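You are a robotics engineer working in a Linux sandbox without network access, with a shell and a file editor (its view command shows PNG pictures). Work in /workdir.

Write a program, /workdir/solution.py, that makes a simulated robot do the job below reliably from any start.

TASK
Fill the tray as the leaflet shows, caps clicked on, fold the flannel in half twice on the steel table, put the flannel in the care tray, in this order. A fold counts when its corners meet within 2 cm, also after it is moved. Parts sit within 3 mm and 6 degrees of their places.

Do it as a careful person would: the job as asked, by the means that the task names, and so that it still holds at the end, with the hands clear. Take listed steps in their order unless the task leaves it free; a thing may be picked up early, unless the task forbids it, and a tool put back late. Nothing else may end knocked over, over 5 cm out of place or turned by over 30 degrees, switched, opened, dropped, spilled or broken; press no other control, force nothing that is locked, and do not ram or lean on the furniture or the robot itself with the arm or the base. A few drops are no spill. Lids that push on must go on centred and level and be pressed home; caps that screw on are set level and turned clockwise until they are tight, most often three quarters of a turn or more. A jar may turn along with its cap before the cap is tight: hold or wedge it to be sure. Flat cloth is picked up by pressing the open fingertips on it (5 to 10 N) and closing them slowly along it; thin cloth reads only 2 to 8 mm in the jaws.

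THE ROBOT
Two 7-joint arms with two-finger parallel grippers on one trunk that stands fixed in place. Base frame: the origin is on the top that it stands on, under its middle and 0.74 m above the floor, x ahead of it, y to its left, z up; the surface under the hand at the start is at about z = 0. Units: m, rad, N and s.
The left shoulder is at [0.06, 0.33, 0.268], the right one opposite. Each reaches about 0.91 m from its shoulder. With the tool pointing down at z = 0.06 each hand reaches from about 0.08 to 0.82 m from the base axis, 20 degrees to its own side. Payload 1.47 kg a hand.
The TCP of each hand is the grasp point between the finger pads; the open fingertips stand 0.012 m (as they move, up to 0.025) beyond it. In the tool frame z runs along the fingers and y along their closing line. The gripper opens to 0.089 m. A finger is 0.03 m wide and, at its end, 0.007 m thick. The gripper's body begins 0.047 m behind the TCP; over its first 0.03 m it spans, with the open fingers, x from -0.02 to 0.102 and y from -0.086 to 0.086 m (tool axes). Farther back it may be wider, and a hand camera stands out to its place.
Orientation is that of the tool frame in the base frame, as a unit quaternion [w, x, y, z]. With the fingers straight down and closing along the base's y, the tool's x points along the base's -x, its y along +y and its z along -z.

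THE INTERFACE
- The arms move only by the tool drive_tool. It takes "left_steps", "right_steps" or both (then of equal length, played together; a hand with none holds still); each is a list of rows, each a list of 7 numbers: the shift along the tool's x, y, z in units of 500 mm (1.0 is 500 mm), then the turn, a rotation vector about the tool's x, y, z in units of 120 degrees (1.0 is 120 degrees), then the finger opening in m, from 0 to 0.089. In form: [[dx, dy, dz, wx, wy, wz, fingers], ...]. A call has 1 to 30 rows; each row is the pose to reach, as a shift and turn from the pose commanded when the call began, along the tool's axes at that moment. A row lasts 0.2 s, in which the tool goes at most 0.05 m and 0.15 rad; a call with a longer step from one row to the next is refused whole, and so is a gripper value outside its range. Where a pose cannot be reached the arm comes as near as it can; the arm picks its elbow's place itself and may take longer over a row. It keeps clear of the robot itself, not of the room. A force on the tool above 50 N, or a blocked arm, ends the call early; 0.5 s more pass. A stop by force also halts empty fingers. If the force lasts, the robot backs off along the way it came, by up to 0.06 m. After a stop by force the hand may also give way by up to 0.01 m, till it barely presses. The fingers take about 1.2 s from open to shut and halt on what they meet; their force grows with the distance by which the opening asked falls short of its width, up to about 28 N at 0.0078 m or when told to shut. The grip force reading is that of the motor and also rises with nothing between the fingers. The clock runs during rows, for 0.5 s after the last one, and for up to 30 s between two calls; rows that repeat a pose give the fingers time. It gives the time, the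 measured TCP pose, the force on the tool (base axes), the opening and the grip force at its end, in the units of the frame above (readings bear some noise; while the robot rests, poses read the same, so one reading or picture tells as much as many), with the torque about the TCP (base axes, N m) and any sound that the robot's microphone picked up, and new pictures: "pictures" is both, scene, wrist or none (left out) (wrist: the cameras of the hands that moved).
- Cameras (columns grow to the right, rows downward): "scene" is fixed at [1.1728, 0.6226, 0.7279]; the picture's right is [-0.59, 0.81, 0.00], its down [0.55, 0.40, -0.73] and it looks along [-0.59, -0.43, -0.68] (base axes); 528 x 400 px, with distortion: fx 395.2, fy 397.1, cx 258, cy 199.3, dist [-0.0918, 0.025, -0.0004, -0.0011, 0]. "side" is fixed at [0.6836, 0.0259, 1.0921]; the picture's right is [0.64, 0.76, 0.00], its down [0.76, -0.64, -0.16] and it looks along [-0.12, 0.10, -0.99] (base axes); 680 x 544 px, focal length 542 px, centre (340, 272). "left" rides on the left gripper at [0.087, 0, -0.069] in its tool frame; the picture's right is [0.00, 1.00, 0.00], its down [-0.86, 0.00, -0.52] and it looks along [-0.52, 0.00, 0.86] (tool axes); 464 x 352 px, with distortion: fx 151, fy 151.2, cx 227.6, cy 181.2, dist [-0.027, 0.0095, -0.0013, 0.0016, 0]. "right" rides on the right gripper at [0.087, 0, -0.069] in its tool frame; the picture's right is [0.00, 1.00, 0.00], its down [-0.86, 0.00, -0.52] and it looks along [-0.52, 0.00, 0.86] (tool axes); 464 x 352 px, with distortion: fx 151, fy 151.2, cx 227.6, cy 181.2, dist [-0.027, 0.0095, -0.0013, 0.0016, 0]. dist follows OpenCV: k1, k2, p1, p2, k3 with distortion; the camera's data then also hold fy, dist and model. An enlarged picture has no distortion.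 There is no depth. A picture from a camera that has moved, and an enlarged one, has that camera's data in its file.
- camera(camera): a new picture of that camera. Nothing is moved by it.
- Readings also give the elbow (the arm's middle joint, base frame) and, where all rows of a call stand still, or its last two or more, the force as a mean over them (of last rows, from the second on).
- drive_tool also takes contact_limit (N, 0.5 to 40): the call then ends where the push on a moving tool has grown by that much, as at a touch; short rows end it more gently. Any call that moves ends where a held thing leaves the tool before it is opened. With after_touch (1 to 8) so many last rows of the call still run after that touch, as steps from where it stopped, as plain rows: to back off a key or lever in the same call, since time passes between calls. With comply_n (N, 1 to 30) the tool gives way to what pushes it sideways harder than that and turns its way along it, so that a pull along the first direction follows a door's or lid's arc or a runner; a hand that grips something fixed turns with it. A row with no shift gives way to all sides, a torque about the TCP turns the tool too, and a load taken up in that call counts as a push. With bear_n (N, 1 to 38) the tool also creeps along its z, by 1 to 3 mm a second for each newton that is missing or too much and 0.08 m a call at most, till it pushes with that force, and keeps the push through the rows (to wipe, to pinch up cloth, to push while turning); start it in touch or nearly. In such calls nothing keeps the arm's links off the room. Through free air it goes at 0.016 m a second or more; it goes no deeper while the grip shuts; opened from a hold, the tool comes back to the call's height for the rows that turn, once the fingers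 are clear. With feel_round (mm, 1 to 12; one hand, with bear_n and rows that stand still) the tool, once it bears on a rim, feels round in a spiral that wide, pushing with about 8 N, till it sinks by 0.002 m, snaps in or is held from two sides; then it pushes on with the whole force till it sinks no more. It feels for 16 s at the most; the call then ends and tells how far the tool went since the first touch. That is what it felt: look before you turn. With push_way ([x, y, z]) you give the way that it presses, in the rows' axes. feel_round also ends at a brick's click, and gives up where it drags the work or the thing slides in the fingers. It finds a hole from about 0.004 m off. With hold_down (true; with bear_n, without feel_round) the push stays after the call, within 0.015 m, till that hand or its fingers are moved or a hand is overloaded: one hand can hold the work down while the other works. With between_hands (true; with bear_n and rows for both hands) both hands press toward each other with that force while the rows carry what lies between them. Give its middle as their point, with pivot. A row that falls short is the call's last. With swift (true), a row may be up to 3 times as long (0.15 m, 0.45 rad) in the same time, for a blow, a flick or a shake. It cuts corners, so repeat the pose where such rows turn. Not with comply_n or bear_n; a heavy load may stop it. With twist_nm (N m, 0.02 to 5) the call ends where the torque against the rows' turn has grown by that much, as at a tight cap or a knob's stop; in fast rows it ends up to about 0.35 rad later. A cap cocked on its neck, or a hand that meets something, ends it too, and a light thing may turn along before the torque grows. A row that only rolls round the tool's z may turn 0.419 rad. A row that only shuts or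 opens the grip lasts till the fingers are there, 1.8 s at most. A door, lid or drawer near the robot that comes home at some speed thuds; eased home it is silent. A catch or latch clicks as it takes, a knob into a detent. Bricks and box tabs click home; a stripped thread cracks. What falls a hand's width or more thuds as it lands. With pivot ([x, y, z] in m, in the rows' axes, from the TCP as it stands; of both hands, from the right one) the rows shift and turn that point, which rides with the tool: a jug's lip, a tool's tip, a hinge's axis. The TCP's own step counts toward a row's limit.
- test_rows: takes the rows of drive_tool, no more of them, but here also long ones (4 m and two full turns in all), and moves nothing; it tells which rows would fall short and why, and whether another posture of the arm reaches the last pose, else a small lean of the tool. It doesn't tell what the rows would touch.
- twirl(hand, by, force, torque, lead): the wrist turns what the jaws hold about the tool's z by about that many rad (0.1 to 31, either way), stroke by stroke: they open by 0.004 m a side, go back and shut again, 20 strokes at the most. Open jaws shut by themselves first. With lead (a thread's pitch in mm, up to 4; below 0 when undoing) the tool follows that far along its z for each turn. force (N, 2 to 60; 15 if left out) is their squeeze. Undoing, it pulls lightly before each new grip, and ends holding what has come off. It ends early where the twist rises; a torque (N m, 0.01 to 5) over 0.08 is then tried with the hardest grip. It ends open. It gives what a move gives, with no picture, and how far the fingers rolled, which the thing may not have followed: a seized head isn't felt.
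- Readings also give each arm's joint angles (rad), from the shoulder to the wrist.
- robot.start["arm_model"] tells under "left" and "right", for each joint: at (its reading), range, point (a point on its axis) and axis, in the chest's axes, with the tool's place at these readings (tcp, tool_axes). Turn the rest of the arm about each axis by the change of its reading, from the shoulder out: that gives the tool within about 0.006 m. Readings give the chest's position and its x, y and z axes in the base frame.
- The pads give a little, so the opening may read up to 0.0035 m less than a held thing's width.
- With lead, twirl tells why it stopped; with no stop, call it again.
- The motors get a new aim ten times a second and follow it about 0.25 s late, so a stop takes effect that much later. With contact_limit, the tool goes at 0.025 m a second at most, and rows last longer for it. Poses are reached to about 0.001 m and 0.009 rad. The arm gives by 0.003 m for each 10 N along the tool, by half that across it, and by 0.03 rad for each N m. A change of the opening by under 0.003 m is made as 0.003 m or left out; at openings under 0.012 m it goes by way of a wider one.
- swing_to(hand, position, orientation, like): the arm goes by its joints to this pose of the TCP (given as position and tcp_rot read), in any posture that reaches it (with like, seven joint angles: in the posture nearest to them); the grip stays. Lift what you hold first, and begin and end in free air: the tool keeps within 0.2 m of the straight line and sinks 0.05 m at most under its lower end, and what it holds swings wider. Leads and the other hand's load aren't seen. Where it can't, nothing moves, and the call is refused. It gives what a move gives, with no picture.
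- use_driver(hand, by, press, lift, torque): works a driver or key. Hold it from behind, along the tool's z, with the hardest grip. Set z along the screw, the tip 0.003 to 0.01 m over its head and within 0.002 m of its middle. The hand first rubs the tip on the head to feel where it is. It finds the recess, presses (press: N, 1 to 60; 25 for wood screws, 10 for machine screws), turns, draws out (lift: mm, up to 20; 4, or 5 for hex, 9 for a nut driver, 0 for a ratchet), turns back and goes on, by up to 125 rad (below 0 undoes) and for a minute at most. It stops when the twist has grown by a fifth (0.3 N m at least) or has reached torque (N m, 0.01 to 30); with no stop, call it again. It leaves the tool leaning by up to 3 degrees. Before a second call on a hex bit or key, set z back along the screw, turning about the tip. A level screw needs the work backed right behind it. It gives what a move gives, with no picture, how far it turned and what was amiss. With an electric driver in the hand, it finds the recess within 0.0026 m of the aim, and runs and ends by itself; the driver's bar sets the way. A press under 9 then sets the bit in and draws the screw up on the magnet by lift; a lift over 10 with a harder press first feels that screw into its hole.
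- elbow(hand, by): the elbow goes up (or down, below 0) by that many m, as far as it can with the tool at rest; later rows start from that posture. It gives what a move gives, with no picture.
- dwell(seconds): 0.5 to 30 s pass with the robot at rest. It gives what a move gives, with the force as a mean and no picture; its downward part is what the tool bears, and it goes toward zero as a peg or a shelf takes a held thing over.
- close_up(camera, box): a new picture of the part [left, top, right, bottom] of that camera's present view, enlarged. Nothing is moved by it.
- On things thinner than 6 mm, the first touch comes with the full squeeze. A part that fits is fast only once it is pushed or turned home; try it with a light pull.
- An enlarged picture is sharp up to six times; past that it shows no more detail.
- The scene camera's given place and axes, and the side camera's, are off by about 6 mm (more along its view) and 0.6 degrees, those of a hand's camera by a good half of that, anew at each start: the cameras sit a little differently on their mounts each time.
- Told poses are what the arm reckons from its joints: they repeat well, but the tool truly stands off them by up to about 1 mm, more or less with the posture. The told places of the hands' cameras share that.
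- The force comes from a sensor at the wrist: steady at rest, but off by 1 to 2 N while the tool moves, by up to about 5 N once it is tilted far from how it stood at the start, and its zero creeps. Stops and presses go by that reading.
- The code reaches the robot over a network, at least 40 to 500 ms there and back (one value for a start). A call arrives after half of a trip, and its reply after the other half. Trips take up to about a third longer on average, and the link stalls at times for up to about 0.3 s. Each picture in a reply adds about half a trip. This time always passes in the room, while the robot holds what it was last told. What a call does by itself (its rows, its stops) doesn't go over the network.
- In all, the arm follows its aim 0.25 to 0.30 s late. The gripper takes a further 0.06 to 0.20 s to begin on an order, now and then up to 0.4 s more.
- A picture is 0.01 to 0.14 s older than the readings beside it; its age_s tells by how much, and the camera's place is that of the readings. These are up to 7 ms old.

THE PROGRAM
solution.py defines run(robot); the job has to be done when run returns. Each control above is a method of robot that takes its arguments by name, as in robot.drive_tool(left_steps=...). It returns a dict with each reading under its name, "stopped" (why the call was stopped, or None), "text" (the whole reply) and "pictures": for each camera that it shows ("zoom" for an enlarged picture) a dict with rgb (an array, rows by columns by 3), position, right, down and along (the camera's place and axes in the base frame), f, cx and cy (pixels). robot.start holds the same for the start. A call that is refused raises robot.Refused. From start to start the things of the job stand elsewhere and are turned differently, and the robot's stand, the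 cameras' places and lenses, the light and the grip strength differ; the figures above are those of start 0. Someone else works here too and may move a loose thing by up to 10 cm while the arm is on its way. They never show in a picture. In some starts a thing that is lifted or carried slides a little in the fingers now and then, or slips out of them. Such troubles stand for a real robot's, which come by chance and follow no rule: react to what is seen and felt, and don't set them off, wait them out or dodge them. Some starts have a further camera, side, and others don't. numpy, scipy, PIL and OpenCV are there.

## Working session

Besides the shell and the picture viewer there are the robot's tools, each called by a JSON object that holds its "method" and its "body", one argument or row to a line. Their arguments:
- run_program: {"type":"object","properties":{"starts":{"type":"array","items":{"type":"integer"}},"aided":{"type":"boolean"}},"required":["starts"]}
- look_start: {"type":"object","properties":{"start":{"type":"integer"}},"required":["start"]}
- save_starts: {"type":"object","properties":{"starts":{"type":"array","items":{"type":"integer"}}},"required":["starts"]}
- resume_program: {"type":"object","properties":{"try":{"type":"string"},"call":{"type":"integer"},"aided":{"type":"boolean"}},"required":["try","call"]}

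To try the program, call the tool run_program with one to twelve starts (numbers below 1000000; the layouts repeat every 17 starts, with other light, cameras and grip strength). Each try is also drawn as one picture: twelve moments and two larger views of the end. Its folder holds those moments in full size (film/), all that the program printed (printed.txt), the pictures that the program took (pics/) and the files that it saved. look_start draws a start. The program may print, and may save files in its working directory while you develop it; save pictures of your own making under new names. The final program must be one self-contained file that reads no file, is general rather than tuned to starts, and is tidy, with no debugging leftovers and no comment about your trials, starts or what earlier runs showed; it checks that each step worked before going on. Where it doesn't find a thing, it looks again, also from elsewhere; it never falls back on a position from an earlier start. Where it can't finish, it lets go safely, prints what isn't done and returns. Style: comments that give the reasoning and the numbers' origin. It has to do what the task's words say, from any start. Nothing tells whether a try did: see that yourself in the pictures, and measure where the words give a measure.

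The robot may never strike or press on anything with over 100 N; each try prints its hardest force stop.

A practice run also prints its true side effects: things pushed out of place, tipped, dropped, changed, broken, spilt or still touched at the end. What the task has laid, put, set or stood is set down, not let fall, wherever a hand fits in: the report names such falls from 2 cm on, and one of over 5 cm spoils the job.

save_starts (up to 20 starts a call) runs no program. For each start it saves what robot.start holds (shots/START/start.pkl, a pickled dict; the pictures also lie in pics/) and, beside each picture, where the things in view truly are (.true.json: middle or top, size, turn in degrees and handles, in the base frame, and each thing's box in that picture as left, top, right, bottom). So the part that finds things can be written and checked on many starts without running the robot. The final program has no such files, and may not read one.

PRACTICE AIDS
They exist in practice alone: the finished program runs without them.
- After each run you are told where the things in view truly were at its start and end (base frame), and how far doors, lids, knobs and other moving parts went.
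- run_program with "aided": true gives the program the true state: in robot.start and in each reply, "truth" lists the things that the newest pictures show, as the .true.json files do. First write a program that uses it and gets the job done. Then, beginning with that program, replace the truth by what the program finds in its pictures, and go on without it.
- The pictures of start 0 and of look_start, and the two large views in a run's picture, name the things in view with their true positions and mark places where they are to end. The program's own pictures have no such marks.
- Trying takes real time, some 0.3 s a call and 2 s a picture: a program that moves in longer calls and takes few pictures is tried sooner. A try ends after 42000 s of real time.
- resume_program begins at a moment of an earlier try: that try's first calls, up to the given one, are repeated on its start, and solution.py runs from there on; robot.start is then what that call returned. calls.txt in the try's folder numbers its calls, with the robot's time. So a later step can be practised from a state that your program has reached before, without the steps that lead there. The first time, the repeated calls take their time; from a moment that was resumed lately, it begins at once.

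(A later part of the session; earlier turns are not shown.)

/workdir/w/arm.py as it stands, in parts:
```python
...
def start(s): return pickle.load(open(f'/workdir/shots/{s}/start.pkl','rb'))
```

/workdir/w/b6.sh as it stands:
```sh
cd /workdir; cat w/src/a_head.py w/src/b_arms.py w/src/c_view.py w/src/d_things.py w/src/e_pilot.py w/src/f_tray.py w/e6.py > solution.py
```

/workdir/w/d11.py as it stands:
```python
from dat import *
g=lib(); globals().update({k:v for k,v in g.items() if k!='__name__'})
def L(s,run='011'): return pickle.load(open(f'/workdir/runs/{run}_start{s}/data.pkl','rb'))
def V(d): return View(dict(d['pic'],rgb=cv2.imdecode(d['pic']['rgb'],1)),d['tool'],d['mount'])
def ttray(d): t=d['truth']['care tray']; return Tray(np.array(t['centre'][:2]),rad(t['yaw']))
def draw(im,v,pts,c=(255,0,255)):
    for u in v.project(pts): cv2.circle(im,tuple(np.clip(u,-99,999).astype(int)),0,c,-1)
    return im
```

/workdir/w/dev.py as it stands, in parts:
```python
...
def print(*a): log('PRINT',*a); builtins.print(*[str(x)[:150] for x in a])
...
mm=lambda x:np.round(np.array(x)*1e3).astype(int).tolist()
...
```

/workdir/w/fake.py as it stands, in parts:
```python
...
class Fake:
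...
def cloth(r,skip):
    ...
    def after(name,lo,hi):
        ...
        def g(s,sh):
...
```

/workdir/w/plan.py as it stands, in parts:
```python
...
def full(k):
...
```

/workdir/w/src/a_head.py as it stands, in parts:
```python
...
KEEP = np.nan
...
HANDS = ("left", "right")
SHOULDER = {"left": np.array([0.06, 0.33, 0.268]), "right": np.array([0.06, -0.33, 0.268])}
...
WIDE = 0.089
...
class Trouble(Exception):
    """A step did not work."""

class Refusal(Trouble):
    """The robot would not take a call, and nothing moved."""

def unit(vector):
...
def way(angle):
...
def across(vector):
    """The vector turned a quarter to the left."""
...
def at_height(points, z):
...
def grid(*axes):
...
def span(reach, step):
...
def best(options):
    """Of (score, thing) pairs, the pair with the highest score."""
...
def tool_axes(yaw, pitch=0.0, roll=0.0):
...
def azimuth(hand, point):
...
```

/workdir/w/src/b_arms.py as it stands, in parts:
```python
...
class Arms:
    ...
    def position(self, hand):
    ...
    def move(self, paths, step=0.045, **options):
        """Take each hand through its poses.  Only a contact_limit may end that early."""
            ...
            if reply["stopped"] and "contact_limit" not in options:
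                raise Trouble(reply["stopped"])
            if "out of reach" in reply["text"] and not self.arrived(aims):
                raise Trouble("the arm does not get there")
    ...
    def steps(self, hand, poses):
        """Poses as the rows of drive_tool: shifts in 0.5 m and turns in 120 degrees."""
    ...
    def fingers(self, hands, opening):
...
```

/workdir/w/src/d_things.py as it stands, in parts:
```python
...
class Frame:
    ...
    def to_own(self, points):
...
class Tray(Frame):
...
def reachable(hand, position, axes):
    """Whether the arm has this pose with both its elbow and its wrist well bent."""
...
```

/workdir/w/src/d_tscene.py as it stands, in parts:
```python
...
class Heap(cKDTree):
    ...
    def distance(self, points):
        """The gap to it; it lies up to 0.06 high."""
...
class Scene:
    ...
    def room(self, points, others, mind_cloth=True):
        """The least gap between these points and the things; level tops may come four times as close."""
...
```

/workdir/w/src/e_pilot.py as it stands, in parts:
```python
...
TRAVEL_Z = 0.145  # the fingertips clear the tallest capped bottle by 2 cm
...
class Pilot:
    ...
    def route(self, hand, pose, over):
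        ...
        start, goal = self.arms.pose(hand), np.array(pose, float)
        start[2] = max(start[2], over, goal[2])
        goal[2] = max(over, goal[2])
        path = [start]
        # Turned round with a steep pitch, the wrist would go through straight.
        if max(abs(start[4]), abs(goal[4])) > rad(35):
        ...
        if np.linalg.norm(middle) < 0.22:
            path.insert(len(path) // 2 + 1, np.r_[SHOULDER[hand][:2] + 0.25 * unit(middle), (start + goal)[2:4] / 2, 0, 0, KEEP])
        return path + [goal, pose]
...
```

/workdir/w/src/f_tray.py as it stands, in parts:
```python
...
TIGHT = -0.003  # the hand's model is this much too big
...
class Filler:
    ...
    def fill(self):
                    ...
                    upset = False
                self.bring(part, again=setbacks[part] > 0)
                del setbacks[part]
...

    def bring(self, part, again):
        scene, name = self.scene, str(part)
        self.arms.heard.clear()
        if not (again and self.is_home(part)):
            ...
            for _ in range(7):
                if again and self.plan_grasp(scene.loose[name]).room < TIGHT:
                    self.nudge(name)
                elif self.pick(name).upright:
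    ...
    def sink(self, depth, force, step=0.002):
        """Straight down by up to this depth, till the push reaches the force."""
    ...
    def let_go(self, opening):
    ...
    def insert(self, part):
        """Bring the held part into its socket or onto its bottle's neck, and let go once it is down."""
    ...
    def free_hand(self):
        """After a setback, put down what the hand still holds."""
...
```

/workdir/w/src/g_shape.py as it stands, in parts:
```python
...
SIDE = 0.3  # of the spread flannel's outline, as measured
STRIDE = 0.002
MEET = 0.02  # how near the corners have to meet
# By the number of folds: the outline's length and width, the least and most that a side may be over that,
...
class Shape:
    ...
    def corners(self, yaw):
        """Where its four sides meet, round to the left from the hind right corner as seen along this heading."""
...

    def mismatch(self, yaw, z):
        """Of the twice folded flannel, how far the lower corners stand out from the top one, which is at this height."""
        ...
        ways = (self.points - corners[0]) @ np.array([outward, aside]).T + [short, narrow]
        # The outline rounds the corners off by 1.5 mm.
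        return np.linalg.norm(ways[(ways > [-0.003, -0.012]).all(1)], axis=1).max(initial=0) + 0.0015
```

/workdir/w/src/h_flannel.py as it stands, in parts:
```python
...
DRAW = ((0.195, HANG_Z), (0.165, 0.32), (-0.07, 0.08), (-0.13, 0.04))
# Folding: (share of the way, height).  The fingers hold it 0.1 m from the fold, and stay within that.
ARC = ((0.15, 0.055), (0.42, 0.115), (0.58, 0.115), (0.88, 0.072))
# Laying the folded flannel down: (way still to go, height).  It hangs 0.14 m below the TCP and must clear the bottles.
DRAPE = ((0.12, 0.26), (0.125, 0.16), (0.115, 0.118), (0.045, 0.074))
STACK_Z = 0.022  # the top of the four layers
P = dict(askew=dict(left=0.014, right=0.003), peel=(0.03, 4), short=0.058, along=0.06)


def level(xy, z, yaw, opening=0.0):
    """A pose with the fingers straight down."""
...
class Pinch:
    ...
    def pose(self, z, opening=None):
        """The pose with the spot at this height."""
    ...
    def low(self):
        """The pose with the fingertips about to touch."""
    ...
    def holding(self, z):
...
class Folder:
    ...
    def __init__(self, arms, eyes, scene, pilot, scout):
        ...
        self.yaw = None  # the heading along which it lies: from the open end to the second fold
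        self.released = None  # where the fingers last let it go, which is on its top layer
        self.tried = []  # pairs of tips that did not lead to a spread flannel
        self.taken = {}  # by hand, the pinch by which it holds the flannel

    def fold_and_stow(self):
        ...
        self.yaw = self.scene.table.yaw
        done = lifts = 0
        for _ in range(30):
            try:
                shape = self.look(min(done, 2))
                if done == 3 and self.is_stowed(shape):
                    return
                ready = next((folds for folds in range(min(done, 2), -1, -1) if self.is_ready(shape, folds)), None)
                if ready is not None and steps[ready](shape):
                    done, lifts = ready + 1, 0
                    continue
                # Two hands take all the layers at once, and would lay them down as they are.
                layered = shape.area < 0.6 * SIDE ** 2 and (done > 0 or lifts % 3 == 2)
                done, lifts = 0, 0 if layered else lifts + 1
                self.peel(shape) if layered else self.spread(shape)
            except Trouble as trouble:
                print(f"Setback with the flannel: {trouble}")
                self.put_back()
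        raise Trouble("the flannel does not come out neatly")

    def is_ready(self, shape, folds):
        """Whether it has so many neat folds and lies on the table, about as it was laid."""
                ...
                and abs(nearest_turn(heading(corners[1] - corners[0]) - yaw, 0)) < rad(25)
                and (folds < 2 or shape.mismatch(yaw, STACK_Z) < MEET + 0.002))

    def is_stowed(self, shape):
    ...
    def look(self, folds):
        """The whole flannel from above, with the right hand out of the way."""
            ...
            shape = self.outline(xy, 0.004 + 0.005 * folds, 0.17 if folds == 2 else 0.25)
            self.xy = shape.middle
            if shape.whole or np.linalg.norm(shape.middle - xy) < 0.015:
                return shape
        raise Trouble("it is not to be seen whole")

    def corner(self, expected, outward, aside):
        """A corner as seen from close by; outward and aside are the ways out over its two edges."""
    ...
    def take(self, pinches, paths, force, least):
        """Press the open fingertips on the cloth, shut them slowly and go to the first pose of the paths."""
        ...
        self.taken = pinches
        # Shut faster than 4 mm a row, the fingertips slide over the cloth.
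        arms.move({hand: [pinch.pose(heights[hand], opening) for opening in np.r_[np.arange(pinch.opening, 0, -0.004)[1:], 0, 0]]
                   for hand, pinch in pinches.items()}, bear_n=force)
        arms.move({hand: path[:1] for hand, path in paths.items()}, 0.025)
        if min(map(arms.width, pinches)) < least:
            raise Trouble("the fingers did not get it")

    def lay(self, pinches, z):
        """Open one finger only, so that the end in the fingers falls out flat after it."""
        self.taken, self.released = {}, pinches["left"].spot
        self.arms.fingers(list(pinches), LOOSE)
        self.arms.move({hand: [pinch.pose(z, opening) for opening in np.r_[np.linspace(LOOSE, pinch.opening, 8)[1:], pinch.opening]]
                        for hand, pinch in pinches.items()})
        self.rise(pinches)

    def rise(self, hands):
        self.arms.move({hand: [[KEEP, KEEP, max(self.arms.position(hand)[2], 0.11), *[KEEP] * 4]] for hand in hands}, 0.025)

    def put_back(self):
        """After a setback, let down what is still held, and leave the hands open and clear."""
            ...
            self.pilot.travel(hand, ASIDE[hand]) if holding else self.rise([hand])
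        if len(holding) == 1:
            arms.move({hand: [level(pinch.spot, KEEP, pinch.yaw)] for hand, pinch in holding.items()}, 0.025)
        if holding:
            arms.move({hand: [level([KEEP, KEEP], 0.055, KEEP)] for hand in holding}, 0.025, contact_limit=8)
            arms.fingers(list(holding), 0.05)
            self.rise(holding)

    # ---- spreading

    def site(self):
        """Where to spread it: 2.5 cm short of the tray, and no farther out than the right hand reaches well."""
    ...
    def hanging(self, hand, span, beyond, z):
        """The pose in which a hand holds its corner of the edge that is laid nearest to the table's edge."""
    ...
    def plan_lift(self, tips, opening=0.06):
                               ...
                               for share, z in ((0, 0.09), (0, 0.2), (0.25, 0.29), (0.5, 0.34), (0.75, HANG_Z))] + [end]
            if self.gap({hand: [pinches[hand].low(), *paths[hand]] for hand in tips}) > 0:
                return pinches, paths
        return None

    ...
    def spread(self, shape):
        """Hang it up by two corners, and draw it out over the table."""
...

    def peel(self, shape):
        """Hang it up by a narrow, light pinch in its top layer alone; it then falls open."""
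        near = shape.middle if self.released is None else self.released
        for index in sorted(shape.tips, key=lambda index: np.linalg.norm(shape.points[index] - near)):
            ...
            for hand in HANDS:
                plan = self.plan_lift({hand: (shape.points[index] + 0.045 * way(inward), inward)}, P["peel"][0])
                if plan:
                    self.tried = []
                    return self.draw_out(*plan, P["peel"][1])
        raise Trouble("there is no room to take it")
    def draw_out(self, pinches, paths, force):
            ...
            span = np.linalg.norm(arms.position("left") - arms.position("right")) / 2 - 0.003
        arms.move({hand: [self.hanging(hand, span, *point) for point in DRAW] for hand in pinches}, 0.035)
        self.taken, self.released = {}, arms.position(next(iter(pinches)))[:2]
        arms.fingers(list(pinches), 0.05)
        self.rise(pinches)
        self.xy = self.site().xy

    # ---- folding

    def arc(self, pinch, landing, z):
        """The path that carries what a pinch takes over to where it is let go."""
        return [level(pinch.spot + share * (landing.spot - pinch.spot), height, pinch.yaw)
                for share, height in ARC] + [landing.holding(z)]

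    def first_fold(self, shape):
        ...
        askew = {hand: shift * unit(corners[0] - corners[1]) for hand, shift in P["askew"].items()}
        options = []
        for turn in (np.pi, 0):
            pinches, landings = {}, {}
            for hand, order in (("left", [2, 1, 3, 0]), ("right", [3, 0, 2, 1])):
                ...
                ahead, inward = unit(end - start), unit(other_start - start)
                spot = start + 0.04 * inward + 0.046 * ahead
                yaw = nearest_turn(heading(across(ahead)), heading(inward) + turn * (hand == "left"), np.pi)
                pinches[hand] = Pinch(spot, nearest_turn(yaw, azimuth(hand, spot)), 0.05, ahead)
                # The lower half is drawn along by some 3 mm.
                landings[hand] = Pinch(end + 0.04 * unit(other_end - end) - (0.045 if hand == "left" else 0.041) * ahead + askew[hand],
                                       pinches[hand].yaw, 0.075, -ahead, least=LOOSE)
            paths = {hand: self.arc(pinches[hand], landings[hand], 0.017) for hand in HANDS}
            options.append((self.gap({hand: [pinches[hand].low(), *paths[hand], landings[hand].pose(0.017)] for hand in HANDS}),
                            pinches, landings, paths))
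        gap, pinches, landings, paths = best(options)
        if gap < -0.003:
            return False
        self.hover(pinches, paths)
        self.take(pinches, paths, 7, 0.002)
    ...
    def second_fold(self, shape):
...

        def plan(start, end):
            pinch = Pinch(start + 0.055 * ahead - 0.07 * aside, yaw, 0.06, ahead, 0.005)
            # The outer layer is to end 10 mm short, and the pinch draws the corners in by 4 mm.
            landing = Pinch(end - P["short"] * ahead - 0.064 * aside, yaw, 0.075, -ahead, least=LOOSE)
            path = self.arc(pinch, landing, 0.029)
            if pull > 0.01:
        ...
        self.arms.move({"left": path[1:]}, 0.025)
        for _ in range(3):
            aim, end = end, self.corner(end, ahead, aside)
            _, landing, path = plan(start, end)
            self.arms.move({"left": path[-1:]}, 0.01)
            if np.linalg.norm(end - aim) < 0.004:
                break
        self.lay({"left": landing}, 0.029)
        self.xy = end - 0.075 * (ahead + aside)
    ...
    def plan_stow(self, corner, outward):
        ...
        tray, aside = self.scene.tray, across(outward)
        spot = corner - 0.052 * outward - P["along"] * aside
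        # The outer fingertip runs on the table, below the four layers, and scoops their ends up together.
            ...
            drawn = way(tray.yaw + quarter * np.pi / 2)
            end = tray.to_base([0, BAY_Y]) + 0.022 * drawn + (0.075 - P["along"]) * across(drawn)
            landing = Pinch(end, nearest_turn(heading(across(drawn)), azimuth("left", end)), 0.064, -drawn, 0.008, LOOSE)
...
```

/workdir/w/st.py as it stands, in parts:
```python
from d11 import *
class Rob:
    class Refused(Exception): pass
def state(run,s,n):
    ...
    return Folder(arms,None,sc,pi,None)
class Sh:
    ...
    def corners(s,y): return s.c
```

```bash
cd /workdir/w && cp -r src src_018 && python3 - <<'E'
import re
def sub(f,a,b,n=1):
    s=open('src/'+f).read(); assert s.count(a)==n,(f,a,s.count(a)); open('src/'+f,'w').write(s.replace(a,b))
H='h_flannel.py'
sub(H,'''# Folding: (share of the way, height).  The fingers hold it 0.1 m from the fold, and stay within that.
ARC = ((0.15, 0.055), (0.42, 0.115), (0.58, 0.115), (0.88, 0.072))
''','''# Folding: (way still to go, height).  The fingers hold it 0.1 m from the fold, and stay within that.
ARC = ((0.12, 0.115), (0.087, 0.115), (0.025, 0.072))
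''')
sub(H,'''P = dict(askew=dict(left=0.014, right=0.003), peel=(0.03, 4), short=0.058, along=0.06)
''','''P = dict(askew=dict(left=0.014, right=-0.004), short=0.053, higher=0.003)
''')
sub(H,'''        self.released = None  # where the fingers last let it go, which is on its top layer
''','''        self.released = None  # where the fingers last let it go, which is on its top layer
        self.lowest = None  # the lower corners, as seen before the second fold covered them
''')
sub(H,'''        done = lifts = 0
        for _ in range(30):
            try:
                shape = self.look(min(done, 2))
                if done == 3 and self.is_stowed(shape):
                    return
                ready = next((folds for folds in range(min(done, 2), -1, -1) if self.is_ready(shape, folds)), None)
                if ready is not None and steps[ready](shape):
                    done, lifts = ready + 1, 0
                    continue
                # Two hands take all the layers at once, and would lay them down as they are.
                layered = shape.area < 0.6 * SIDE ** 2 and (done > 0 or lifts % 3 == 2)
                done, lifts = 0, 0 if layered else lifts + 1
                self.peel(shape) if layered else self.spread(shape)
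            except Trouble as trouble:
                print(f"Setback with the flannel: {trouble}")
                self.put_back()
        raise Trouble("the flannel does not come out neatly")
''','''        done = lifts = setbacks = 0
        for _ in range(30):
            try:
                shape = self.look(min(done, 2))
                if done == 3 and self.is_stowed(shape):
                    return
                ready = next((folds for folds in range(min(done, 2), -1, -1) if self.is_ready(shape, folds)), None)
                if ready is not None and steps[ready](shape):
                    done, lifts = ready + 1, 0
                elif shape.area < (0.6 if done or lifts % 3 == 2 else 0.3) * SIDE ** 2:
                    # Two hands would take all the layers at once, and lay them down as they are.
                    self.peel(shape, setbacks)
                    done = lifts = 0
                else:
                    done, lifts = 0, lifts + 1
                    self.spread(shape)
                setbacks = 0
            except Trouble as trouble:
                print(f"Setback with the flannel: {trouble}")
                self.put_back()
                setbacks += 1
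                if setbacks > 5:
                    raise
        raise Trouble("the flannel does not come out neatly")
''')
sub(H,'''                and (folds < 2 or shape.mismatch(yaw, STACK_Z) < MEET + 0.002))
''','''                and (folds < 2 or shape.mismatch(yaw, STACK_Z, [self.lowest]) < MEET))
''')
sub(H,'''            self.xy = shape.middle
            if shape.whole or np.linalg.norm(shape.middle - xy) < 0.015:
                return shape
''','''            # Even in a heap, it covers over an eighth of its area.
            if shape.area > SIDE ** 2 / 8 or not shape.whole:
                self.xy = shape.middle
            if shape.area > SIDE ** 2 / 8 and (shape.whole or np.linalg.norm(shape.middle - xy) < 0.015):
                return shape
''')
sub(H,'''        # Shut faster than 4 mm a row, the fingertips slide over the cloth.
        arms.move({hand: [pinch.pose(heights[hand], opening) for opening in np.r_[np.arange(pinch.opening, 0, -0.004)[1:], 0, 0]]
                   for hand, pinch in pinches.items()}, bear_n=force)
        arms.move({hand: path[:1] for hand, path in paths.items()}, 0.025)
        if min(map(arms.width, pinches)) < least:
''','''        # Shut faster than 4 mm a row, the fingertips slide over the cloth.
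        openings = np.r_[np.arange(max(pinch.opening for pinch in pinches.values()), 0, -0.004)[1:], 0, 0]
        for _ in range(3):
            try:
                arms.move({hand: [pinch.pose(heights[hand], opening) for opening in openings]
                           for hand, pinch in pinches.items()}, bear_n=force)
                break
            except Slip:
                # A crease that flattens between the pads passes for that; they are not shut yet.
                openings = openings[openings < max(map(arms.width, pinches)) + 1e-6]
        # The four layers read 0.016.
        if max(map(arms.width, pinches)) > 0.03:
            self.taken = {}
            raise Trouble("the fingers met something hard")
        arms.move({hand: path[:1] for hand, path in paths.items()}, 0.025)
        if min(map(arms.width, pinches)) < least:
''')
sub(H,'''        if len(holding) == 1:
            arms.move({hand: [level(pinch.spot, KEEP, pinch.yaw)] for hand, pinch in holding.items()}, 0.025)
        if holding:
''','''        if len(holding) == 1:
            (hand, pinch), = holding.items()
            # From high up it is laid out at the site, where it cannot slide off the table.
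            if arms.position(hand)[2] > 0.13:
                return self.draw([hand], 0.0)
            arms.move({hand: [level(pinch.spot, KEEP, pinch.yaw)]}, 0.025)
        if holding:
''')
sub(H,'''            if self.gap({hand: [pinches[hand].low(), *paths[hand]] for hand in tips}) > 0:
                return pinches, paths
''','''            # A wall of the tray must not stand between the fingers.
            swept = [pinch.spot + np.outer(span(opening / 2, 0.002), across(way(pinch.yaw))) for pinch in pinches.values()]
            if (self.scene.tray.distance(at_height(swept, 0.02)).min() > 0.005
                    and self.gap({hand: [pinches[hand].low(), *paths[hand]] for hand in tips}) > 0):
                return pinches, paths
''')
sub(H,'''    def peel(self, shape):
        """Hang it up by a narrow, light pinch in its top layer alone; it then falls open."""
''','''    def peel(self, shape, misses):
        """Hang it up by a narrow pinch in its top layer alone, a little wider after each miss; it then falls open."""
''')
sub(H,'''inward)}, P["peel"][0])''','''inward)}, 0.04 + 0.005 * misses)''')
sub(H,'''self.draw_out(*plan, P["peel"][1])''','''self.draw_out(*plan, 6 + misses)''')
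sub(H,'''        arms.move({hand: [self.hanging(hand, span, *point) for point in DRAW] for hand in pinches}, 0.035)
        self.taken, self.released = {}, arms.position(next(iter(pinches)))[:2]
        arms.fingers(list(pinches), 0.05)
        self.rise(pinches)
        self.xy = self.site().xy
''','''        self.draw(list(pinches), span)

    def draw(self, hands, span):
        """Lay down what hangs from these hands."""
        self.xy = self.site().xy
        self.arms.move({hand: [self.hanging(hand, span, *point) for point in DRAW] for hand in hands}, 0.035)
        self.taken, self.released = {}, self.arms.position(hands[0])[:2]
        self.arms.fingers(hands, 0.05)
        self.rise(hands)
''')
sub(H,'''    def arc(self, pinch, landing, z):
        """The path that carries what a pinch takes over to where it is let go."""
        return [level(pinch.spot + share * (landing.spot - pinch.spot), height, pinch.yaw)
                for share, height in ARC] + [landing.holding(z)]
''','''    def arc(self, pinch, landing, z, higher=0.0):
        """The path that carries what a pinch takes over to where it is let go."""
        ahead = unit(landing.spot - pinch.spot)
        return [level(pinch.spot + 0.03 * ahead, 0.055, pinch.yaw),
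                *(level(landing.spot - back * ahead, height + higher, pinch.yaw) for back, height in ARC), landing.holding(z)]
''')
sub(H,'''        for turn in (np.pi, 0):
            pinches, landings = {}, {}''','''        for turn, inset in grid([np.pi, 0], [0.04, 0.055]):
            pinches, landings = {}, {}''')
sub(H,'''                spot = start + 0.04 * inward + 0.046 * ahead
''','''                # The right hand may have to take it farther from the corner, to clear the mast.
                within = inset if hand == "right" else 0.04
                spot = start + within * inward + 0.046 * ahead
''')
sub(H,'''end + 0.04 * unit(other_end - end) - (0.045 if hand == "left" else 0.041) * ahead + askew[hand],''','''end + within * unit(other_end - end) - (0.048 if hand == "left" else 0.04) * ahead + askew[hand],''')
sub(H,'''            options.append((self.gap({hand: [pinches[hand].low(), *paths[hand], landings[hand].pose(0.017)] for hand in HANDS}),
                            pinches, landings, paths))
        gap, pinches, landings, paths = best(options)
        if gap < -0.003:
            return False
''','''            if self.gap({hand: [pinches[hand].low(), *paths[hand], landings[hand].pose(0.017)] for hand in HANDS}) > -0.001:
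                break
        else:
            return False
''')
sub(H,'''        options = []
        for turn, inset in''','''        for turn, inset in''')
sub(H,'''        def plan(start, end):
''','''        def plan(start, end, higher=P["higher"]):
''')
sub(H,'0.064 * aside, yaw, 0.075','0.072 * aside, yaw, 0.075')
sub(H,'path = self.arc(pinch, landing, 0.029)','path = self.arc(pinch, landing, 0.029, higher)')
sub(H,'''        for _ in range(3):
            aim, end = end, self.corner(end, ahead, aside)
            _, landing, path = plan(start, end)
            self.arms.move({"left": path[-1:]}, 0.01)
            if np.linalg.norm(end - aim) < 0.004:
                break
''','''        higher = P["higher"]
        for _ in range(3):
            aim, end = end, self.corner(end, ahead, aside)
            # Pulled on at this height, the whole stack would slide.  A higher arc rolls the fold on instead.
            lack = (end - aim) @ ahead
            higher += lack / 2
            _, landing, path = plan(start, end, higher)
            self.arms.move({"left": path[2 if lack > 0.007 else -1:]}, 0.025 if lack > 0.007 else 0.01)
            if lack <= 0.007:
                break
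        self.lowest = self.corner(end, ahead, aside)
''')
sub(H,'P["along"] * aside','0.06 * aside'); sub(H,'(0.075 - P["along"]) * across','0.015 * across')
G='g_shape.py'
sub(G,'MEET = 0.02  # how near the corners have to meet','MEET = 0.0225  # the corners have to meet within 2 cm; in the pictures that reads 2.5 mm more')
sub(G,'def mismatch(self, yaw, z):','def mismatch(self, yaw, z, covered=()):')
sub(G,'''        # The outline rounds the corners off by 1.5 mm.
        return np.linalg.norm(ways[(ways > [-0.003, -0.012]).all(1)], axis=1).max(initial=0) + 0.0015
''','''        # The outline rounds the corners off by 1.5 mm.
        seen = np.linalg.norm(ways[(ways > [-0.003, -0.012]).all(1)], axis=1).max(initial=0) + 0.0015
        top = corners[0] - short * outward - narrow * aside
        return max([seen, *(np.linalg.norm(upper - lower) for upper in (top, corners[0]) for lower in covered)])
''')
sub('a_head.py','''class Refusal(Trouble):''','''class Slip(Trouble):
    """What was held has left the fingers."""


class Refusal(Trouble):''')
sub('b_arms.py','''                raise Trouble(reply["stopped"])
            if "out of''','''                raise (Slip if "left the tool" in reply["stopped"] else Trouble)(reply["stopped"])
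            if "out of''')
sub('e_pilot.py','''        start[2] = max(start[2], over, goal[2])
        goal[2] = max(over, goal[2])
        path = [start]
''','''        path = [np.r_[start[:2], max(start[2], min(over, TRAVEL_Z)), start[3:]]]
        start[2] = max(start[2], over, goal[2])
        goal[2] = max(over, goal[2])
        for end in (start, goal):
            # A stretched arm can only be higher if it is drawn in.
            while np.linalg.norm(end[:2] - SHOULDER[hand][:2]) > 0.55 and not reachable(hand, end[:3], tool_axes(*end[3:6])):
                end[:2] -= 0.01 * way(azimuth(hand, end))
        path.append(start)
''')
sub('e_pilot.py','path.insert(len(path) // 2 + 1,','path.insert(len(path) // 2 + 1,')
E
sed -n '/def route/,/def travel/p' src/e_pilot.py; sed -n '150,230p' fake.py; cat fk.sh dry.py
```

```text
    def route(self, hand, pose, over):
        """Up to a height, across and down to the pose."""
        start, goal = self.arms.pose(hand), np.array(pose, float)
        path = [np.r_[start[:2], max(start[2], min(over, TRAVEL_Z)), start[3:]]]
        start[2] = max(start[2], over, goal[2])
        goal[2] = max(over, goal[2])
        for end in (start, goal):
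            # A stretched arm can only be higher if it is drawn in.
            while np.linalg.norm(end[:2] - SHOULDER[hand][:2]) > 0.55 and not reachable(hand, end[:3], tool_axes(*end[3:6])):
                end[:2] -= 0.01 * way(azimuth(hand, end))
        path.append(start)
        # Turned round with a steep pitch, the wrist would go through straight.
        if max(abs(start[4]), abs(goal[4])) > rad(35):
            path += [np.r_[start[:4], 0, start[5:]], np.r_[goal[:4], 0, goal[5:]]]
        # Close by its shoulder the arm would fold up, so the way bends round that.
        middle = (start[:2] + goal[:2]) / 2 - SHOULDER[hand][:2]
        if np.linalg.norm(middle) < 0.22:
            path.insert(len(path) // 2 + 1, np.r_[SHOULDER[hand][:2] + 0.25 * unit(middle), (start + goal)[2:4] / 2, 0, 0, KEEP])
        return path + [goal, pose]

    def travel(self, hand, pose, over=TRAVEL_Z, then=(), step=0.045):
        f=getattr(F,name)
        def g(s,sh):
            o=f(s,sh); print(name,o,round(r.now['t']),s.scene.table.to_own(s.site().xy).round(2),np.round(r.now['left_joint angles'],1),np.round(r.now['right_joint angles'],1))
            r.heap=s.site().to_base(at_height(np.where(SQUARE>0,hi,lo),.008)) if lo else r.w.tray.to_base(at_height(SQUARE*.075+[0,.03],.014))
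            return o
        setattr(F,name,g)
    after('spread',[-.15,-.17],[.15,.13]); after('first_fold',[-.15,-.175],[.15,-.025]); after('second_fold',[-.17,-.175],[-.02,-.025]); after('stow',None,None)
    def run(s): CLOTH.append(1); fs(s)
    F.fold_and_stow=run; ps=F.plan_stow; gp=F.gap; gaps=[]
    def gap(s,p): gaps.append(gp(s,p)); return gaps[-1]
    F.gap=gap; hv=F.hover
    def hover(s,*a): print('   gaps',np.round(np.array(gaps[-4:])*1e3),[round(np.degrees(p.yaw-s.scene.table.yaw)) for p in a[0].values()]); gaps.clear(); hv(s,*a)
    F.hover=hover
    def plan(s,*a): o=ps(s,*a); o and len(gaps)>3 and r.now['left_position'][2]<.14 and print('   stow yaws',np.degrees(np.array([o[0].yaw,o[2].yaw])-s.scene.table.yaw).round()); return o
    F.plan_stow=plan
    def fill(s):
        s.scene.placed=list(G['PARTS']); s.scene.loose={}; r.parts={n:r.w.seat(p) for n,p in r.parts.items()}
    if skip: G['Filler'].fill=fill
if __name__=='__main__':
    r=Fake(int(sys.argv[1]),int(sys.argv[2]),float(sys.argv[3])); t=time.time(); len(sys.argv)>4 and trace(r); cloth(r,float(sys.argv[3])<0); G['run'](r); len(sys.argv)>4 and __import__('dat').sheet(r.ims[:12],4,'/workdir/w/m1.png',.8); cv2.imwrite('/workdir/w/m2.png',r.last[...,::-1])
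    print('END',sys.argv[1:],'robot s',round(r.now['t']),'pics',r.n,'real',round(time.time()-t),'off',[n for n,p in r.parts.items() if np.linalg.norm(p.base-r.w.seat(p).base)>.002],'snapped',len(r.snapped))
# usage: fk.sh PDROP layout...
p=$1; shift; printf "%s\n" "$@" | xargs -P2 -I{} sh -c "OMP_NUM_THREADS=1 timeout 500 python3 /workdir/w/fake.py {} {} $p > /tmp/fk_{}.txt 2>&1"; for k in "$@"; do uniq /tmp/fk_$k.txt | tail -${N:-12} | cut -c1-170; done
import sys,os; sys.path.insert(0,'/workdir/w'); os.chdir('/tmp/dry')
import dat
g={'__name__':'__main__'}; exec(compile(open('/workdir/solution.py').read(),'sol','exec'),g); dat.lib=lambda *a:g
import fake
r=fake.Fake(int(sys.argv[1]),0,0); r.start.pop('truth',None); g['SHOTS']=False; fake.cloth(r,len(sys.argv)>2); g['run'](r)
```

```bash
cd /workdir/w && cat > ed.py <<'E'
def sub(f,a,b,n=1):
    import glob; f=glob.glob('/workdir/w/src/'+f+'*')[0]
    s=open(f).read(); assert s.count(a)==n,(f,a,s.count(a)); open(f,'w').write(s.replace(a,b))
E
python3 - <<'E'
from ed import sub
sub('h_','''        self.lowest = None  # the lower corners, as seen before the second fold covered them
''','''        self.covered = []  # the lower corners' place, as seen before the second fold covered it
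''')
sub('h_','[self.lowest]','self.covered')
sub('h_','self.lowest = self.corner(end, ahead, aside)','self.covered = [self.corner(end, ahead, aside)]')
sub('h_','''        pinch, path, landing = plan
        self.take(''','''        pinch, path, landing = plan
        self.covered = []
        self.take(''')
sub('z_','''            filler.free_hand() if filler.hold else folder.put_back()
''','''            filler.free_hand() if filler.hold else folder.put_back()
        with suppress(Trouble):
            if filler.holding():
                # With no better place for it, the part is let down where it is.
                filler.sink(arms.position("left")[2], 3, 0.005)
                filler.let_go(WIDE)
''')
E
N=14 timeout 570 bash fk.sh 0.02 2 12
```

```text
   gaps [24.] [-189]
   gaps [24.] [-190]
   gaps [24.] [-189]
   gaps [24.] [-190]
   gaps [24.] [-189]
   gaps [24.] [-190]
   gaps [24.] [-189]
   gaps [24.] [-190]
   gaps [24.] [-189]
   gaps [24.] [-190]
   gaps [24.] [-189]
   gaps [24.] [-190]
Stopped: the flannel does not come out neatly.  Not done: folding and stowing the flannel.
END ['2', '2', '0.02'] robot s 1521 pics 173 real 79 off [] snapped 5
   DROP blue bottle [0.54 0.33 0.02] [-0.7  0.7  0. ]
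Setback with the blue bottle: it is not to be seen in the fingers
   DROP blue bottle [0.51 0.33 0.02] [-0.7  0.7  0. ]
Setback with the blue bottle: it is not to be seen in the fingers
   DROP blue bottle [0.46 0.39 0.02] [1.  0.2 0. ]
Setback with the blue bottle: it is not to be seen in the fingers
   touched tray
Setback with the blue bottle: the hand met something
   touched tray
Setback with the blue bottle: the hand met something
Stopped: the blue bottle could not be placed.  Not done: placing the blue bottle, placing the orange cap, placing the blue cap, placing the white cap, placing the yellow 
END ['12', '12', '0.02'] robot s 337 pics 94 real 58 off ['blue bottle', 'orange cap', 'blue cap', 'white cap', 'yellow cap', 'red cap'] snapped 0
```

```bash
cd /workdir/w && sed -i "s/o=f(s,sh); print(name,o,/o=f(s,sh); s.covered=[]; print(name,o,/" fake.py && (OMP_NUM_THREADS=1 python3 fake.py 12 12 0.02 t 2>&1 | tail -14 | cut -c1-220 & OMP_NUM_THREADS=1 python3 fake.py 2 2 -1 2>&1 | tail -14 | cut -c1-200; wait); cat src/d_things.py | sed -n 1,184p
```

```text
   gaps [24.] [-190]
   gaps [24.] [-190]
   gaps [24.] [-190]
   gaps [24.] [-190]
   gaps [24.] [-190]
   gaps [24.] [-190]
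   gaps [24.] [-190]
   gaps [24.] [-190]
   gaps [24.] [-190]
   gaps [24.] [-191]
   gaps [24.] [-189]
   gaps [24.] [-190]
Stopped: the flannel does not come out neatly.  Not done: folding and stowing the flannel.
END ['2', '2', '-1'] robot s 936 pics 54 real 19 off [] snapped 0
  rec 3 blue bottle true [-0.7  0.7  0. ] guess [-0.8  0.6  0. ] [0.47 0.26 0.  ] -> (array([-0.7,  0.7,  0. ]), array([-0.09, -0.02,  0.22]))
   DROP blue bottle [0.51 0.33 0.02] [-0.7  0.7  0. ]
Setback with the blue bottle: it is not to be seen in the fingers
  rec 3 blue bottle true [-0.7  0.7  0. ] guess [-0.8  0.6  0. ] [-0.16  0.15  0.  ] -> (array([-0.7,  0.7,  0. ]), array([-0.07,  0.03,  0.13]))
   DROP blue bottle [0.46 0.39 0.02] [1.  0.2 0. ]
Setback with the blue bottle: it is not to be seen in the fingers
  rec 2 blue bottle true [1.  0.2 0. ] guess [0.9 0.3 0. ] [ 0.81 -1.73  0.  ] -> (array([1. , 0.2, 0. ]), array([ 0.03, -0.04,  0.19]))
   touched tray
Setback with the blue bottle: the hand met something
  rec 2 blue bottle true [1.  0.2 0. ] guess [0.9 0.3 0. ] [ 0.81 -1.73  0.  ] -> (array([1. , 0.2, 0. ]), array([ 0.03, -0.04,  0.19]))
   touched tray
Setback with the blue bottle: the hand met something
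Stopped: the blue bottle could not be placed.  Not done: placing the blue bottle, placing the orange cap, placing the blue cap, placing the white cap, placing the yellow cap, placing the red cap, folding and stowing the 
END ['12', '12', '0.02', 't'] robot s 337 pics 94 real 60 off ['blue bottle', 'orange cap', 'blue cap', 'white cap', 'yellow cap', 'red cap'] snapped 0

# ---------------------------------------------------------------- the things on the table


@dataclass(frozen=True, eq=False)
class Part:
    """A bottle or a cap.  base is the middle of the end that is meant to be down."""
    colour: str
    kind: str
    base: np.ndarray = field(default_factory=lambda: np.zeros(3))
    axis: np.ndarray = field(default_factory=lambda: UP)

    def __str__(self):
        return f"{self.colour} {self.kind}"

    @property
    def radius(self):
        return SIZES[self.colour][0 if self.kind == "bottle" else 4]

    @property
    def height(self):
        return SIZES[self.colour][1 if self.kind == "bottle" else 5]

    @property
    def top(self):
        return self.base + self.height * self.axis

    @property
    def middle(self):
        return self.base + self.height / 2 * self.axis

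    @property
    def upright(self):
        return self.axis[2] > np.cos(rad(20))

    @cached_property
    def rims(self):
        """Radius and height of each circle that shows as an edge, from the base up."""
        r, high, (neck, shoulder) = self.radius, self.height, SIZES[self.colour][2:4]
        if self.kind == "cap":
            return np.array([(neck + 0.0006, 0), (r, 0.0014), (r - 0.0002, high - 0.0002)])
        band = [] if self.colour == "white" else [(r, shoulder - 0.0266), (r, shoulder - 0.0066)]
        return np.array([(r, 0.001), *band, (r, shoulder - 0.0008), (neck, shoulder - 0.0003),
                         (neck, high - 0.0014), (neck - 0.0012, high - 0.0002)])

    def own(self, points):
        """How far the points lie out from its axis, and up along it."""
        along = (points - self.base) @ self.axis
        return np.linalg.norm(points - self.base - along[..., None] * self.axis, axis=-1), along

    def holds(self, points):
        out, along = self.own(points)
        return out < np.interp(along + 0.0002, self.rims[:, 1], self.rims[:, 0], 0, 0) - 0.0003

    def distance(self, points):
        out, along = self.own(points)
        return np.maximum(out - self.radius, np.abs(along - self.height / 2) - self.height / 2)

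    def overlaps(self, other):
        core = np.linspace(self.base, self.top, 7)[1:-1]
        return other.distance(core).min() < 0.004

    def sight(self, view, screens=()):
        """Its rims and side lines that show in a view, past itself and the screens."""
        lines = [circle(self.base + z * self.axis, r, self.axis) for r, z in self.rims]
        toward = np.cross(self.axis, np.cross(view.eye - self.base, self.axis))
        for (r, low), (upper, high) in zip(self.rims, self.rims[1:]):
            grazing = r / max(np.linalg.norm(toward), 1e-6)
            if abs(r - upper) < 0.0005 and grazing < 1:
                for side in (-1, 1):
                    spoke = grazing * unit(toward) + side * np.sqrt(1 - grazing ** 2) * np.cross(self.axis, unit(toward))
                    lines.append(line(*(self.base + r * spoke + z * self.axis for z in (low, high))))
        return sight(view, joined(lines), [self, *screens])

    def moved(self, shift, turn=np.zeros(3)):
        axis = Rotation.from_rotvec(turn).apply(self.axis)
        return replace(self, base=self.middle + shift - self.height / 2 * axis, axis=axis)

    def flipped(self):
        return replace(self, base=self.top, axis=-self.axis)

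    def fitted(self, views, reach, screens=(), shifts=FLAT, turns=(), finest=0.0):
        """The match of every outline point, and itself as laid on the edges in these views."""
        shift, turn, match = fit([self.sight(view, screens) for view in views], reach, shifts, turns,
                                 self.middle, max(self.height / 2, 0.02), finest)
        return match, self.moved(shift, turn)

    def slid(self, view, reach, screens, axes):
        """The mean match, and itself as it is seen to have slid and tipped between pads with these axes."""
        options = []
        for tilt in span(rad(24), rad(4)):
            _, guess = self.moved(0, tilt * axes[:, 1]).fitted([view], reach, screens, axes.T[::2])
            match, guess = guess.fitted([view], 0.001, screens, axes.T)
            # One view tells tilt and depth poorly, so a big change has to match clearly better.
            trust = 1 - 0.3 * abs(tilt) - np.linalg.norm(guess.middle - self.middle) / 0.1
            options.append((trust * match.mean(), match.mean(), guess))
        return best(options)[1:]

    def tint(self, views, screens=()):
        """How much of what should show in its colour does."""
        r, (neck, shoulder) = self.radius, SIZES[self.colour][2:4]
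        bands = ([(r, 0.008), (r, 0.02), ((r + neck) / 2, shoulder)] if self.kind == "bottle"
                 else [(r, self.height / 2), (0.6 * r, self.height)])
        skin = joined([circle(self.base + z * self.axis, radius, self.axis) for radius, z in bands])
        shown = [sight(view, skin, [self, *screens])[1][0] for view in views]
        values = [view.sample(view.colours[self.colour], points) for view, points in zip(views, shown) if len(points)]
        return np.concatenate(values).mean() if values else 0.0


@dataclass
class Frame:
    """A place on the table with a heading."""
    xy: np.ndarray
    yaw: float

    def to_base(self, points):
        points = np.array(points, float)
        points[..., :2] = self.xy + points[..., :1] * way(self.yaw) + points[..., 1:2] * across(way(self.yaw))
        return points

    def to_own(self, points):
        points = np.array(points, float)
        points[..., :2] = (points[..., :2] - self.xy) @ np.array([way(self.yaw), across(way(self.yaw))]).T
        return points

    def fitted(self, sights, reach, lever, finest=0.0):
        """The mean match, and itself as shifted and turned till the outlines lie on the edges."""
        shift, turn, match = fit(sights, reach, FLAT, [UP], at_height(self.xy, 0), lever, finest)
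        return match.mean(), replace(self, xy=self.xy + shift[:2], yaw=self.yaw + turn[2])


class Tray(Frame):
    def socket(self, colour, z=DECK_Z):
        return self.to_base([SOCKET_X[colour], ROW_Y, z])

    def ring(self, colour):
        return joined([circle(self.socket(colour), SIZES[colour][0] + edge) for edge in RING_EDGES])

    def outline(self):
        rims = [polygon(self.to_base(at_height(corners, DECK_Z)), 0.008)
                for corners in (SQUARE * TRAY_HALF, SQUARE * BAY_HALF + [0, BAY_Y])]
        return joined(rims + [tuple(array[::3] for array in self.ring(colour)) for colour in SOCKET_X])

    def distance(self, points):
        """The gap to its walls, or four times the gap to what is level, which may come closer."""
        own = self.to_own(points)
        outside = np.maximum(np.max(np.abs(own[..., :2]) - TRAY_HALF, -1), 4 * (own[..., 2] - DECK_Z))
        in_bay = np.minimum(np.min(BAY_HALF - np.abs(own[..., :2] - [0, BAY_Y]), -1), 4 * (own[..., 2] - FLOOR_Z))
        return np.maximum(outside, in_bay)

    def holds(self, points):
        return self.distance(points) < -0.0003


class Leaflet(Frame):
    """An A3 board that leans back on a prop; its frame is at the middle of its foot."""
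    HALF, LENGTH = 0.21, 0.297
    SLOPE = unit(np.array([0, 0.134, 0.265]))

    def face(self, x, up):
        return self.to_base(np.multiply.outer(x, [1, 0, 0]) + np.multiply.outer(up, self.SLOPE))

    def outline(self, step):
        return polygon(self.face(SQUARE[:, 0] * self.HALF, (SQUARE[:, 1] > 0) * self.LENGTH), step)

    def distance(self, points):
        own = self.to_own(points)
        nearest = self.face(np.clip(own[..., 0], -self.HALF, self.HALF), np.clip(own @ self.SLOPE, 0, self.LENGTH))
        return np.linalg.norm(points - nearest, axis=-1)


def hand_points(opening):
    """Points on the underside of the gripper and its camera, in the tool frame."""
    tip, inner = tip_length(opening), opening / 2
    # A finger is 0.007 thick at its end and thickens in two steps toward its knuckle.
    finger = np.concatenate([grid(span(0.016, 0.008), np.linspace(inner, inner + thick, 3), [z])
                             for z, thick in ((tip, 0.008), (tip - 0.012, 0.016), (tip - 0.04, 0.03))])
    return np.concatenate([finger, finger * [1, -1, 1],
                           grid(span(0.02, 0.02), span(0.086, 0.0143), [-0.047]),
                           grid(np.linspace(0.06, 0.105, 4), span(0.025, 0.0125), [-0.047]),
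                           grid(np.linspace(-0.045, 0.06, 6), span(0.075, 0.025), [-0.077, -0.15]),
                           grid(span(0.045, 0.045), span(0.045, 0.045), [-0.11, -0.19, -0.23, -0.27])])
```

```bash
cd /workdir/w && OMP_NUM_THREADS=1 python3 fake.py 2 2 -1 2>&1 | head -12 | cut -c1-200; python3 - <<'E'
from d11 import *
from plan import full
T=full(12); tr=Tray(np.array(T['care tray']['centre'][:2]),np.radians(T['care tray']['yaw'])); print(tr.to_own(np.array([.46,.39])), np.degrees(tr.yaw))
E
```

```text
   gaps [24.] [-115]
   gaps [24.] [-190]
   gaps [24.] [-190]
   gaps [24.] [-189]
   gaps [24.] [-190]
   gaps [24.] [-190]
   gaps [24.] [-190]
   gaps [24.] [-190]
   gaps [24.] [-192]
   gaps [24.] [-190]
   gaps [24.] [-191]
   gaps [24.] [-190]
[0.  0.1] 45.0
```

```bash
cd /workdir/w && python3 - <<'E'
from ed import sub
sub('f_','self.bring(part, again=setbacks[part] > 0)','self.bring(part, setbacks[part])')
sub('f_','''    def bring(self, part, again):
        scene''','''    def bring(self, part, again):
        """Put a part in its place; again counts the setbacks with it, and each of them asks for more room."""
        scene''')
sub('f_','''room < TIGHT:
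                    self.nudge''','''room < TIGHT + 0.002 * (again - 1):
                    self.nudge''')
s=open('fake.py').read()
s=s.replace("def g(s,sh):\n            o=f(s,sh);","def g(s,sh,*a):\n            o=f(s,sh,*a);").replace("after('spread',[-.15,-.17],[.15,.13]);","after('spread',[-.15,-.17],[.15,.13]); after('peel',[-.1,-.17],[.1,.13]);")
open('fake.py','w').write(s)
E
N=16 timeout 570 bash fk.sh 0.02 2 12 1 7 11 3 | grep -v gaps
```

```text
   LIMIT left [ 0.4 -2.1 -0.1  3.3 -0.1  1.6  0.1] 523
   LIMIT left [ 0.5 -2.1 -0.   3.3 -0.   1.6  0. ] 537
   touched table
peel None 676 [0.16 0.2 ] [ 0.2  0.6  0.9  1.8 -0.6  1.  -0.2] [-0.3 -0.5 -0.4  2.3 -0.2  1.4 -0.9]
spread None 719 [0.16 0.2 ] [ 1.   0.4 -0.3  1.9  0.2  0.9 -0.9] [-0.1 -0.8  0.6  3.   0.5  0.9  0. ]
first_fold True 756 [0.16 0.2 ] [ 0.7  0.5  0.1  1.8 -0.1  0.9  1.6] [ 0.6 -0.5 -0.2  2.9 -0.2  0.8 -0.3]
second_fold True 790 [0.16 0.2 ] [ 1.1  0.5  0.2  1.8 -0.1  0.9  0.5] [ 0.3 -0.8 -0.7  2.3 -0.5  1.5 -0.6]
   stow yaws [-90. -81.]
stow True 827 [0.16 0.2 ] [ 0.3 -0.   0.2  2.5 -0.2  0.7 -0. ] [ 0.3 -0.8 -0.7  2.3 -0.5  1.5 -0.6]
Done: the tray is filled and the folded flannel lies in it.
END ['2', '2', '0.02'] robot s 831 pics 158 real 73 off [] snapped 5
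   DROP blue bottle [0.46 0.39 0.02] [1.  0.2 0. ]
Setback with the blue bottle: it is not to be seen in the fingers
   touched blue bottle
peel None 585 [0.24 0.21] [ 1.3  0.4 -0.5  1.9  0.3  0.9 -0.9] [-0.4 -0.5 -0.3  2.3 -0.1  1.4 -1. ]
spread None 628 [0.24 0.21] [ 0.8  0.4 -0.3  1.8  0.1  0.9 -1.1] [-0.  -0.4  0.6  2.8  0.3  0.8  0.3]
first_fold True 663 [0.24 0.21] [ 0.5  0.5  0.2  1.8 -0.1  0.9  1.5] [ 0.7 -0.2 -0.2  2.7 -0.1  0.7 -0.3]
second_fold True 695 [0.24 0.21] [ 0.9  0.4  0.2  1.9 -0.1  0.9  0.4] [ 0.3 -0.8 -0.7  2.3 -0.5  1.5 -0.6]
   stow yaws [-90.  90.]
stow True 732 [0.24 0.21] [-0.2  0.2  0.   2.1  0.1  0.9  2.2] [ 0.3 -0.8 -0.7  2.3 -0.5  1.5 -0.6]
Done: the tray is filled and the folded flannel lies in it.
END ['12', '12', '0.02'] robot s 739 pics 137 real 71 off [] snapped 5
   LIMIT left [ 0.7 -2.1  0.1  3.3  0.1  1.6 -0.1] 186
   DROP red bottle [0.32 0.11 0.01] [0.7 0.7 0. ]
Setback with the red bottle: it is not to be seen in the fingers
peel None 627 [0.24 0.21] [ 1.3  0.4 -0.5  1.9  0.3  0.9 -0.9] [-0.4 -0.5 -0.3  2.3 -0.2  1.4 -1. ]
spread None 671 [0.24 0.21] [ 0.8  0.4 -0.3  1.8  0.1  0.9 -1.1] [-0.  -0.4  0.6  2.8  0.3  0.8  0.3]
first_fold True 706 [0.24 0.21] [ 0.5  0.5  0.2  1.8 -0.1  0.9  1.5] [ 0.7 -0.2 -0.2  2.7 -0.1  0.7 -0.3]
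second_fold True 737 [0.24 0.21] [ 0.9  0.4  0.2  1.9 -0.1  0.9  0.4] [ 0.3 -0.8 -0.7  2.3 -0.5  1.5 -0.6]
   stow yaws [-90. -97.]
stow True 773 [0.24 0.21] [ 0.1  0.1  0.1  2.3 -0.2  0.7 -0.6] [ 0.3 -0.8 -0.7  2.3 -0.5  1.5 -0.6]
Done: the tray is filled and the folded flannel lies in it.
END ['1', '1', '0.02'] robot s 779 pics 144 real 88 off [] snapped 5
   DROP orange bottle [0.54 0.29 0.02] [ 1.  -0.1  0. ]
Setback with the orange bottle: it is not to be seen in the fingers
   touched orange bottle
   DROP orange bottle [0.59 0.07 0.01] [0.9 0.3 0. ]
Setback with the orange bottle: it is not to be seen in the fingers
   DROP white cap [0.63 0.18 0.02] [ 1. -0.  0.]
Setback with the white cap: it is not to be seen in the fingers
   touched white bottle
Setback with the flannel: it is not to be seen whole
Stopped: it is not to be seen whole.  Not done: folding and stowing the flannel.
END ['7', '7', '0.02'] robot s 1002 pics 378 real 154 off [] snapped 5
Setback with the yellow bottle: it is not to be seen in the fingers
   DROP orange bottle [0.43 0.04 0.01] [0.7 0.7 0. ]
Setback with the orange bottle: it is not to be seen in the fingers
peel None 644 [0.24 0.21] [ 1.   0.4 -0.1  1.9  0.1  0.9 -0.8] [-0.4 -0.5 -0.3  2.3 -0.2  1.4 -1. ]
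spread None 684 [0.24 0.21] [ 1.1  0.5 -0.5  1.8  0.3  0.9 -1.2] [ 0.  -0.4  0.5  2.8  0.3  0.8  0.3]
first_fold True 718 [0.24 0.21] [ 0.8  0.5 -0.2  1.8  0.1  0.9  1.4] [-0.1 -0.3  0.6  2.7  0.2  0.7 -0.5]
second_fold True 749 [0.24 0.21] [ 1.2  0.4 -0.2  1.9  0.1  0.9  0.2] [-0.5 -0.5 -0.2  2.3 -0.1  1.3 -1. ]
   stow yaws [-90.  90.]
stow True 786 [0.24 0.21] [ 0.2  0.3 -0.4  2.1  0.2  0.9  2.1] [-0.5 -0.5 -0.2  2.3 -0.1  1.3 -1. ]
Done: the tray is filled and the folded flannel lies in it.
END ['11', '11', '0.02'] robot s 793 pics 151 real 108 off [] snapped 5
Setback with the red bottle: it is not to be seen in the fingers
   DROP orange cap [0.44 0.03 0.01] [0. 0. 1.]
Setback with the orange cap: it is not to be seen in the fingers
peel None 641 [0.24 0.2 ] [ 0.7  0.4  0.2  1.9 -0.1  0.9 -0.6] [-0.4 -0.5 -0.3  2.3 -0.2  1.4 -1. ]
spread None 682 [0.24 0.2 ] [ 0.7  0.4 -0.   1.9  0.   0.9 -1. ] [ 0.  -0.4  0.5  2.8  0.3  0.8  0.3]
first_fold True 715 [0.24 0.2 ] [ 0.3  0.5  0.4  1.8 -0.2  0.9  1.6] [-0.1 -0.3  0.5  2.7  0.2  0.7 -0.5]
second_fold True 746 [0.24 0.2 ] [ 0.7  0.4  0.4  1.9 -0.2  0.9  0.5] [-0.4 -0.5 -0.3  2.3 -0.1  1.3 -1. ]
   stow yaws [-90.  90.]
stow True 783 [0.24 0.2 ] [-0.6  0.3  0.5  2.1 -0.1  0.9  2.3] [-0.4 -0.5 -0.3  2.3 -0.1  1.3 -1. ]
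Done: the tray is filled and the folded flannel lies in it.
END ['3', '3', '0.02'] robot s 791 pics 146 real 88 off [] snapped 5
```

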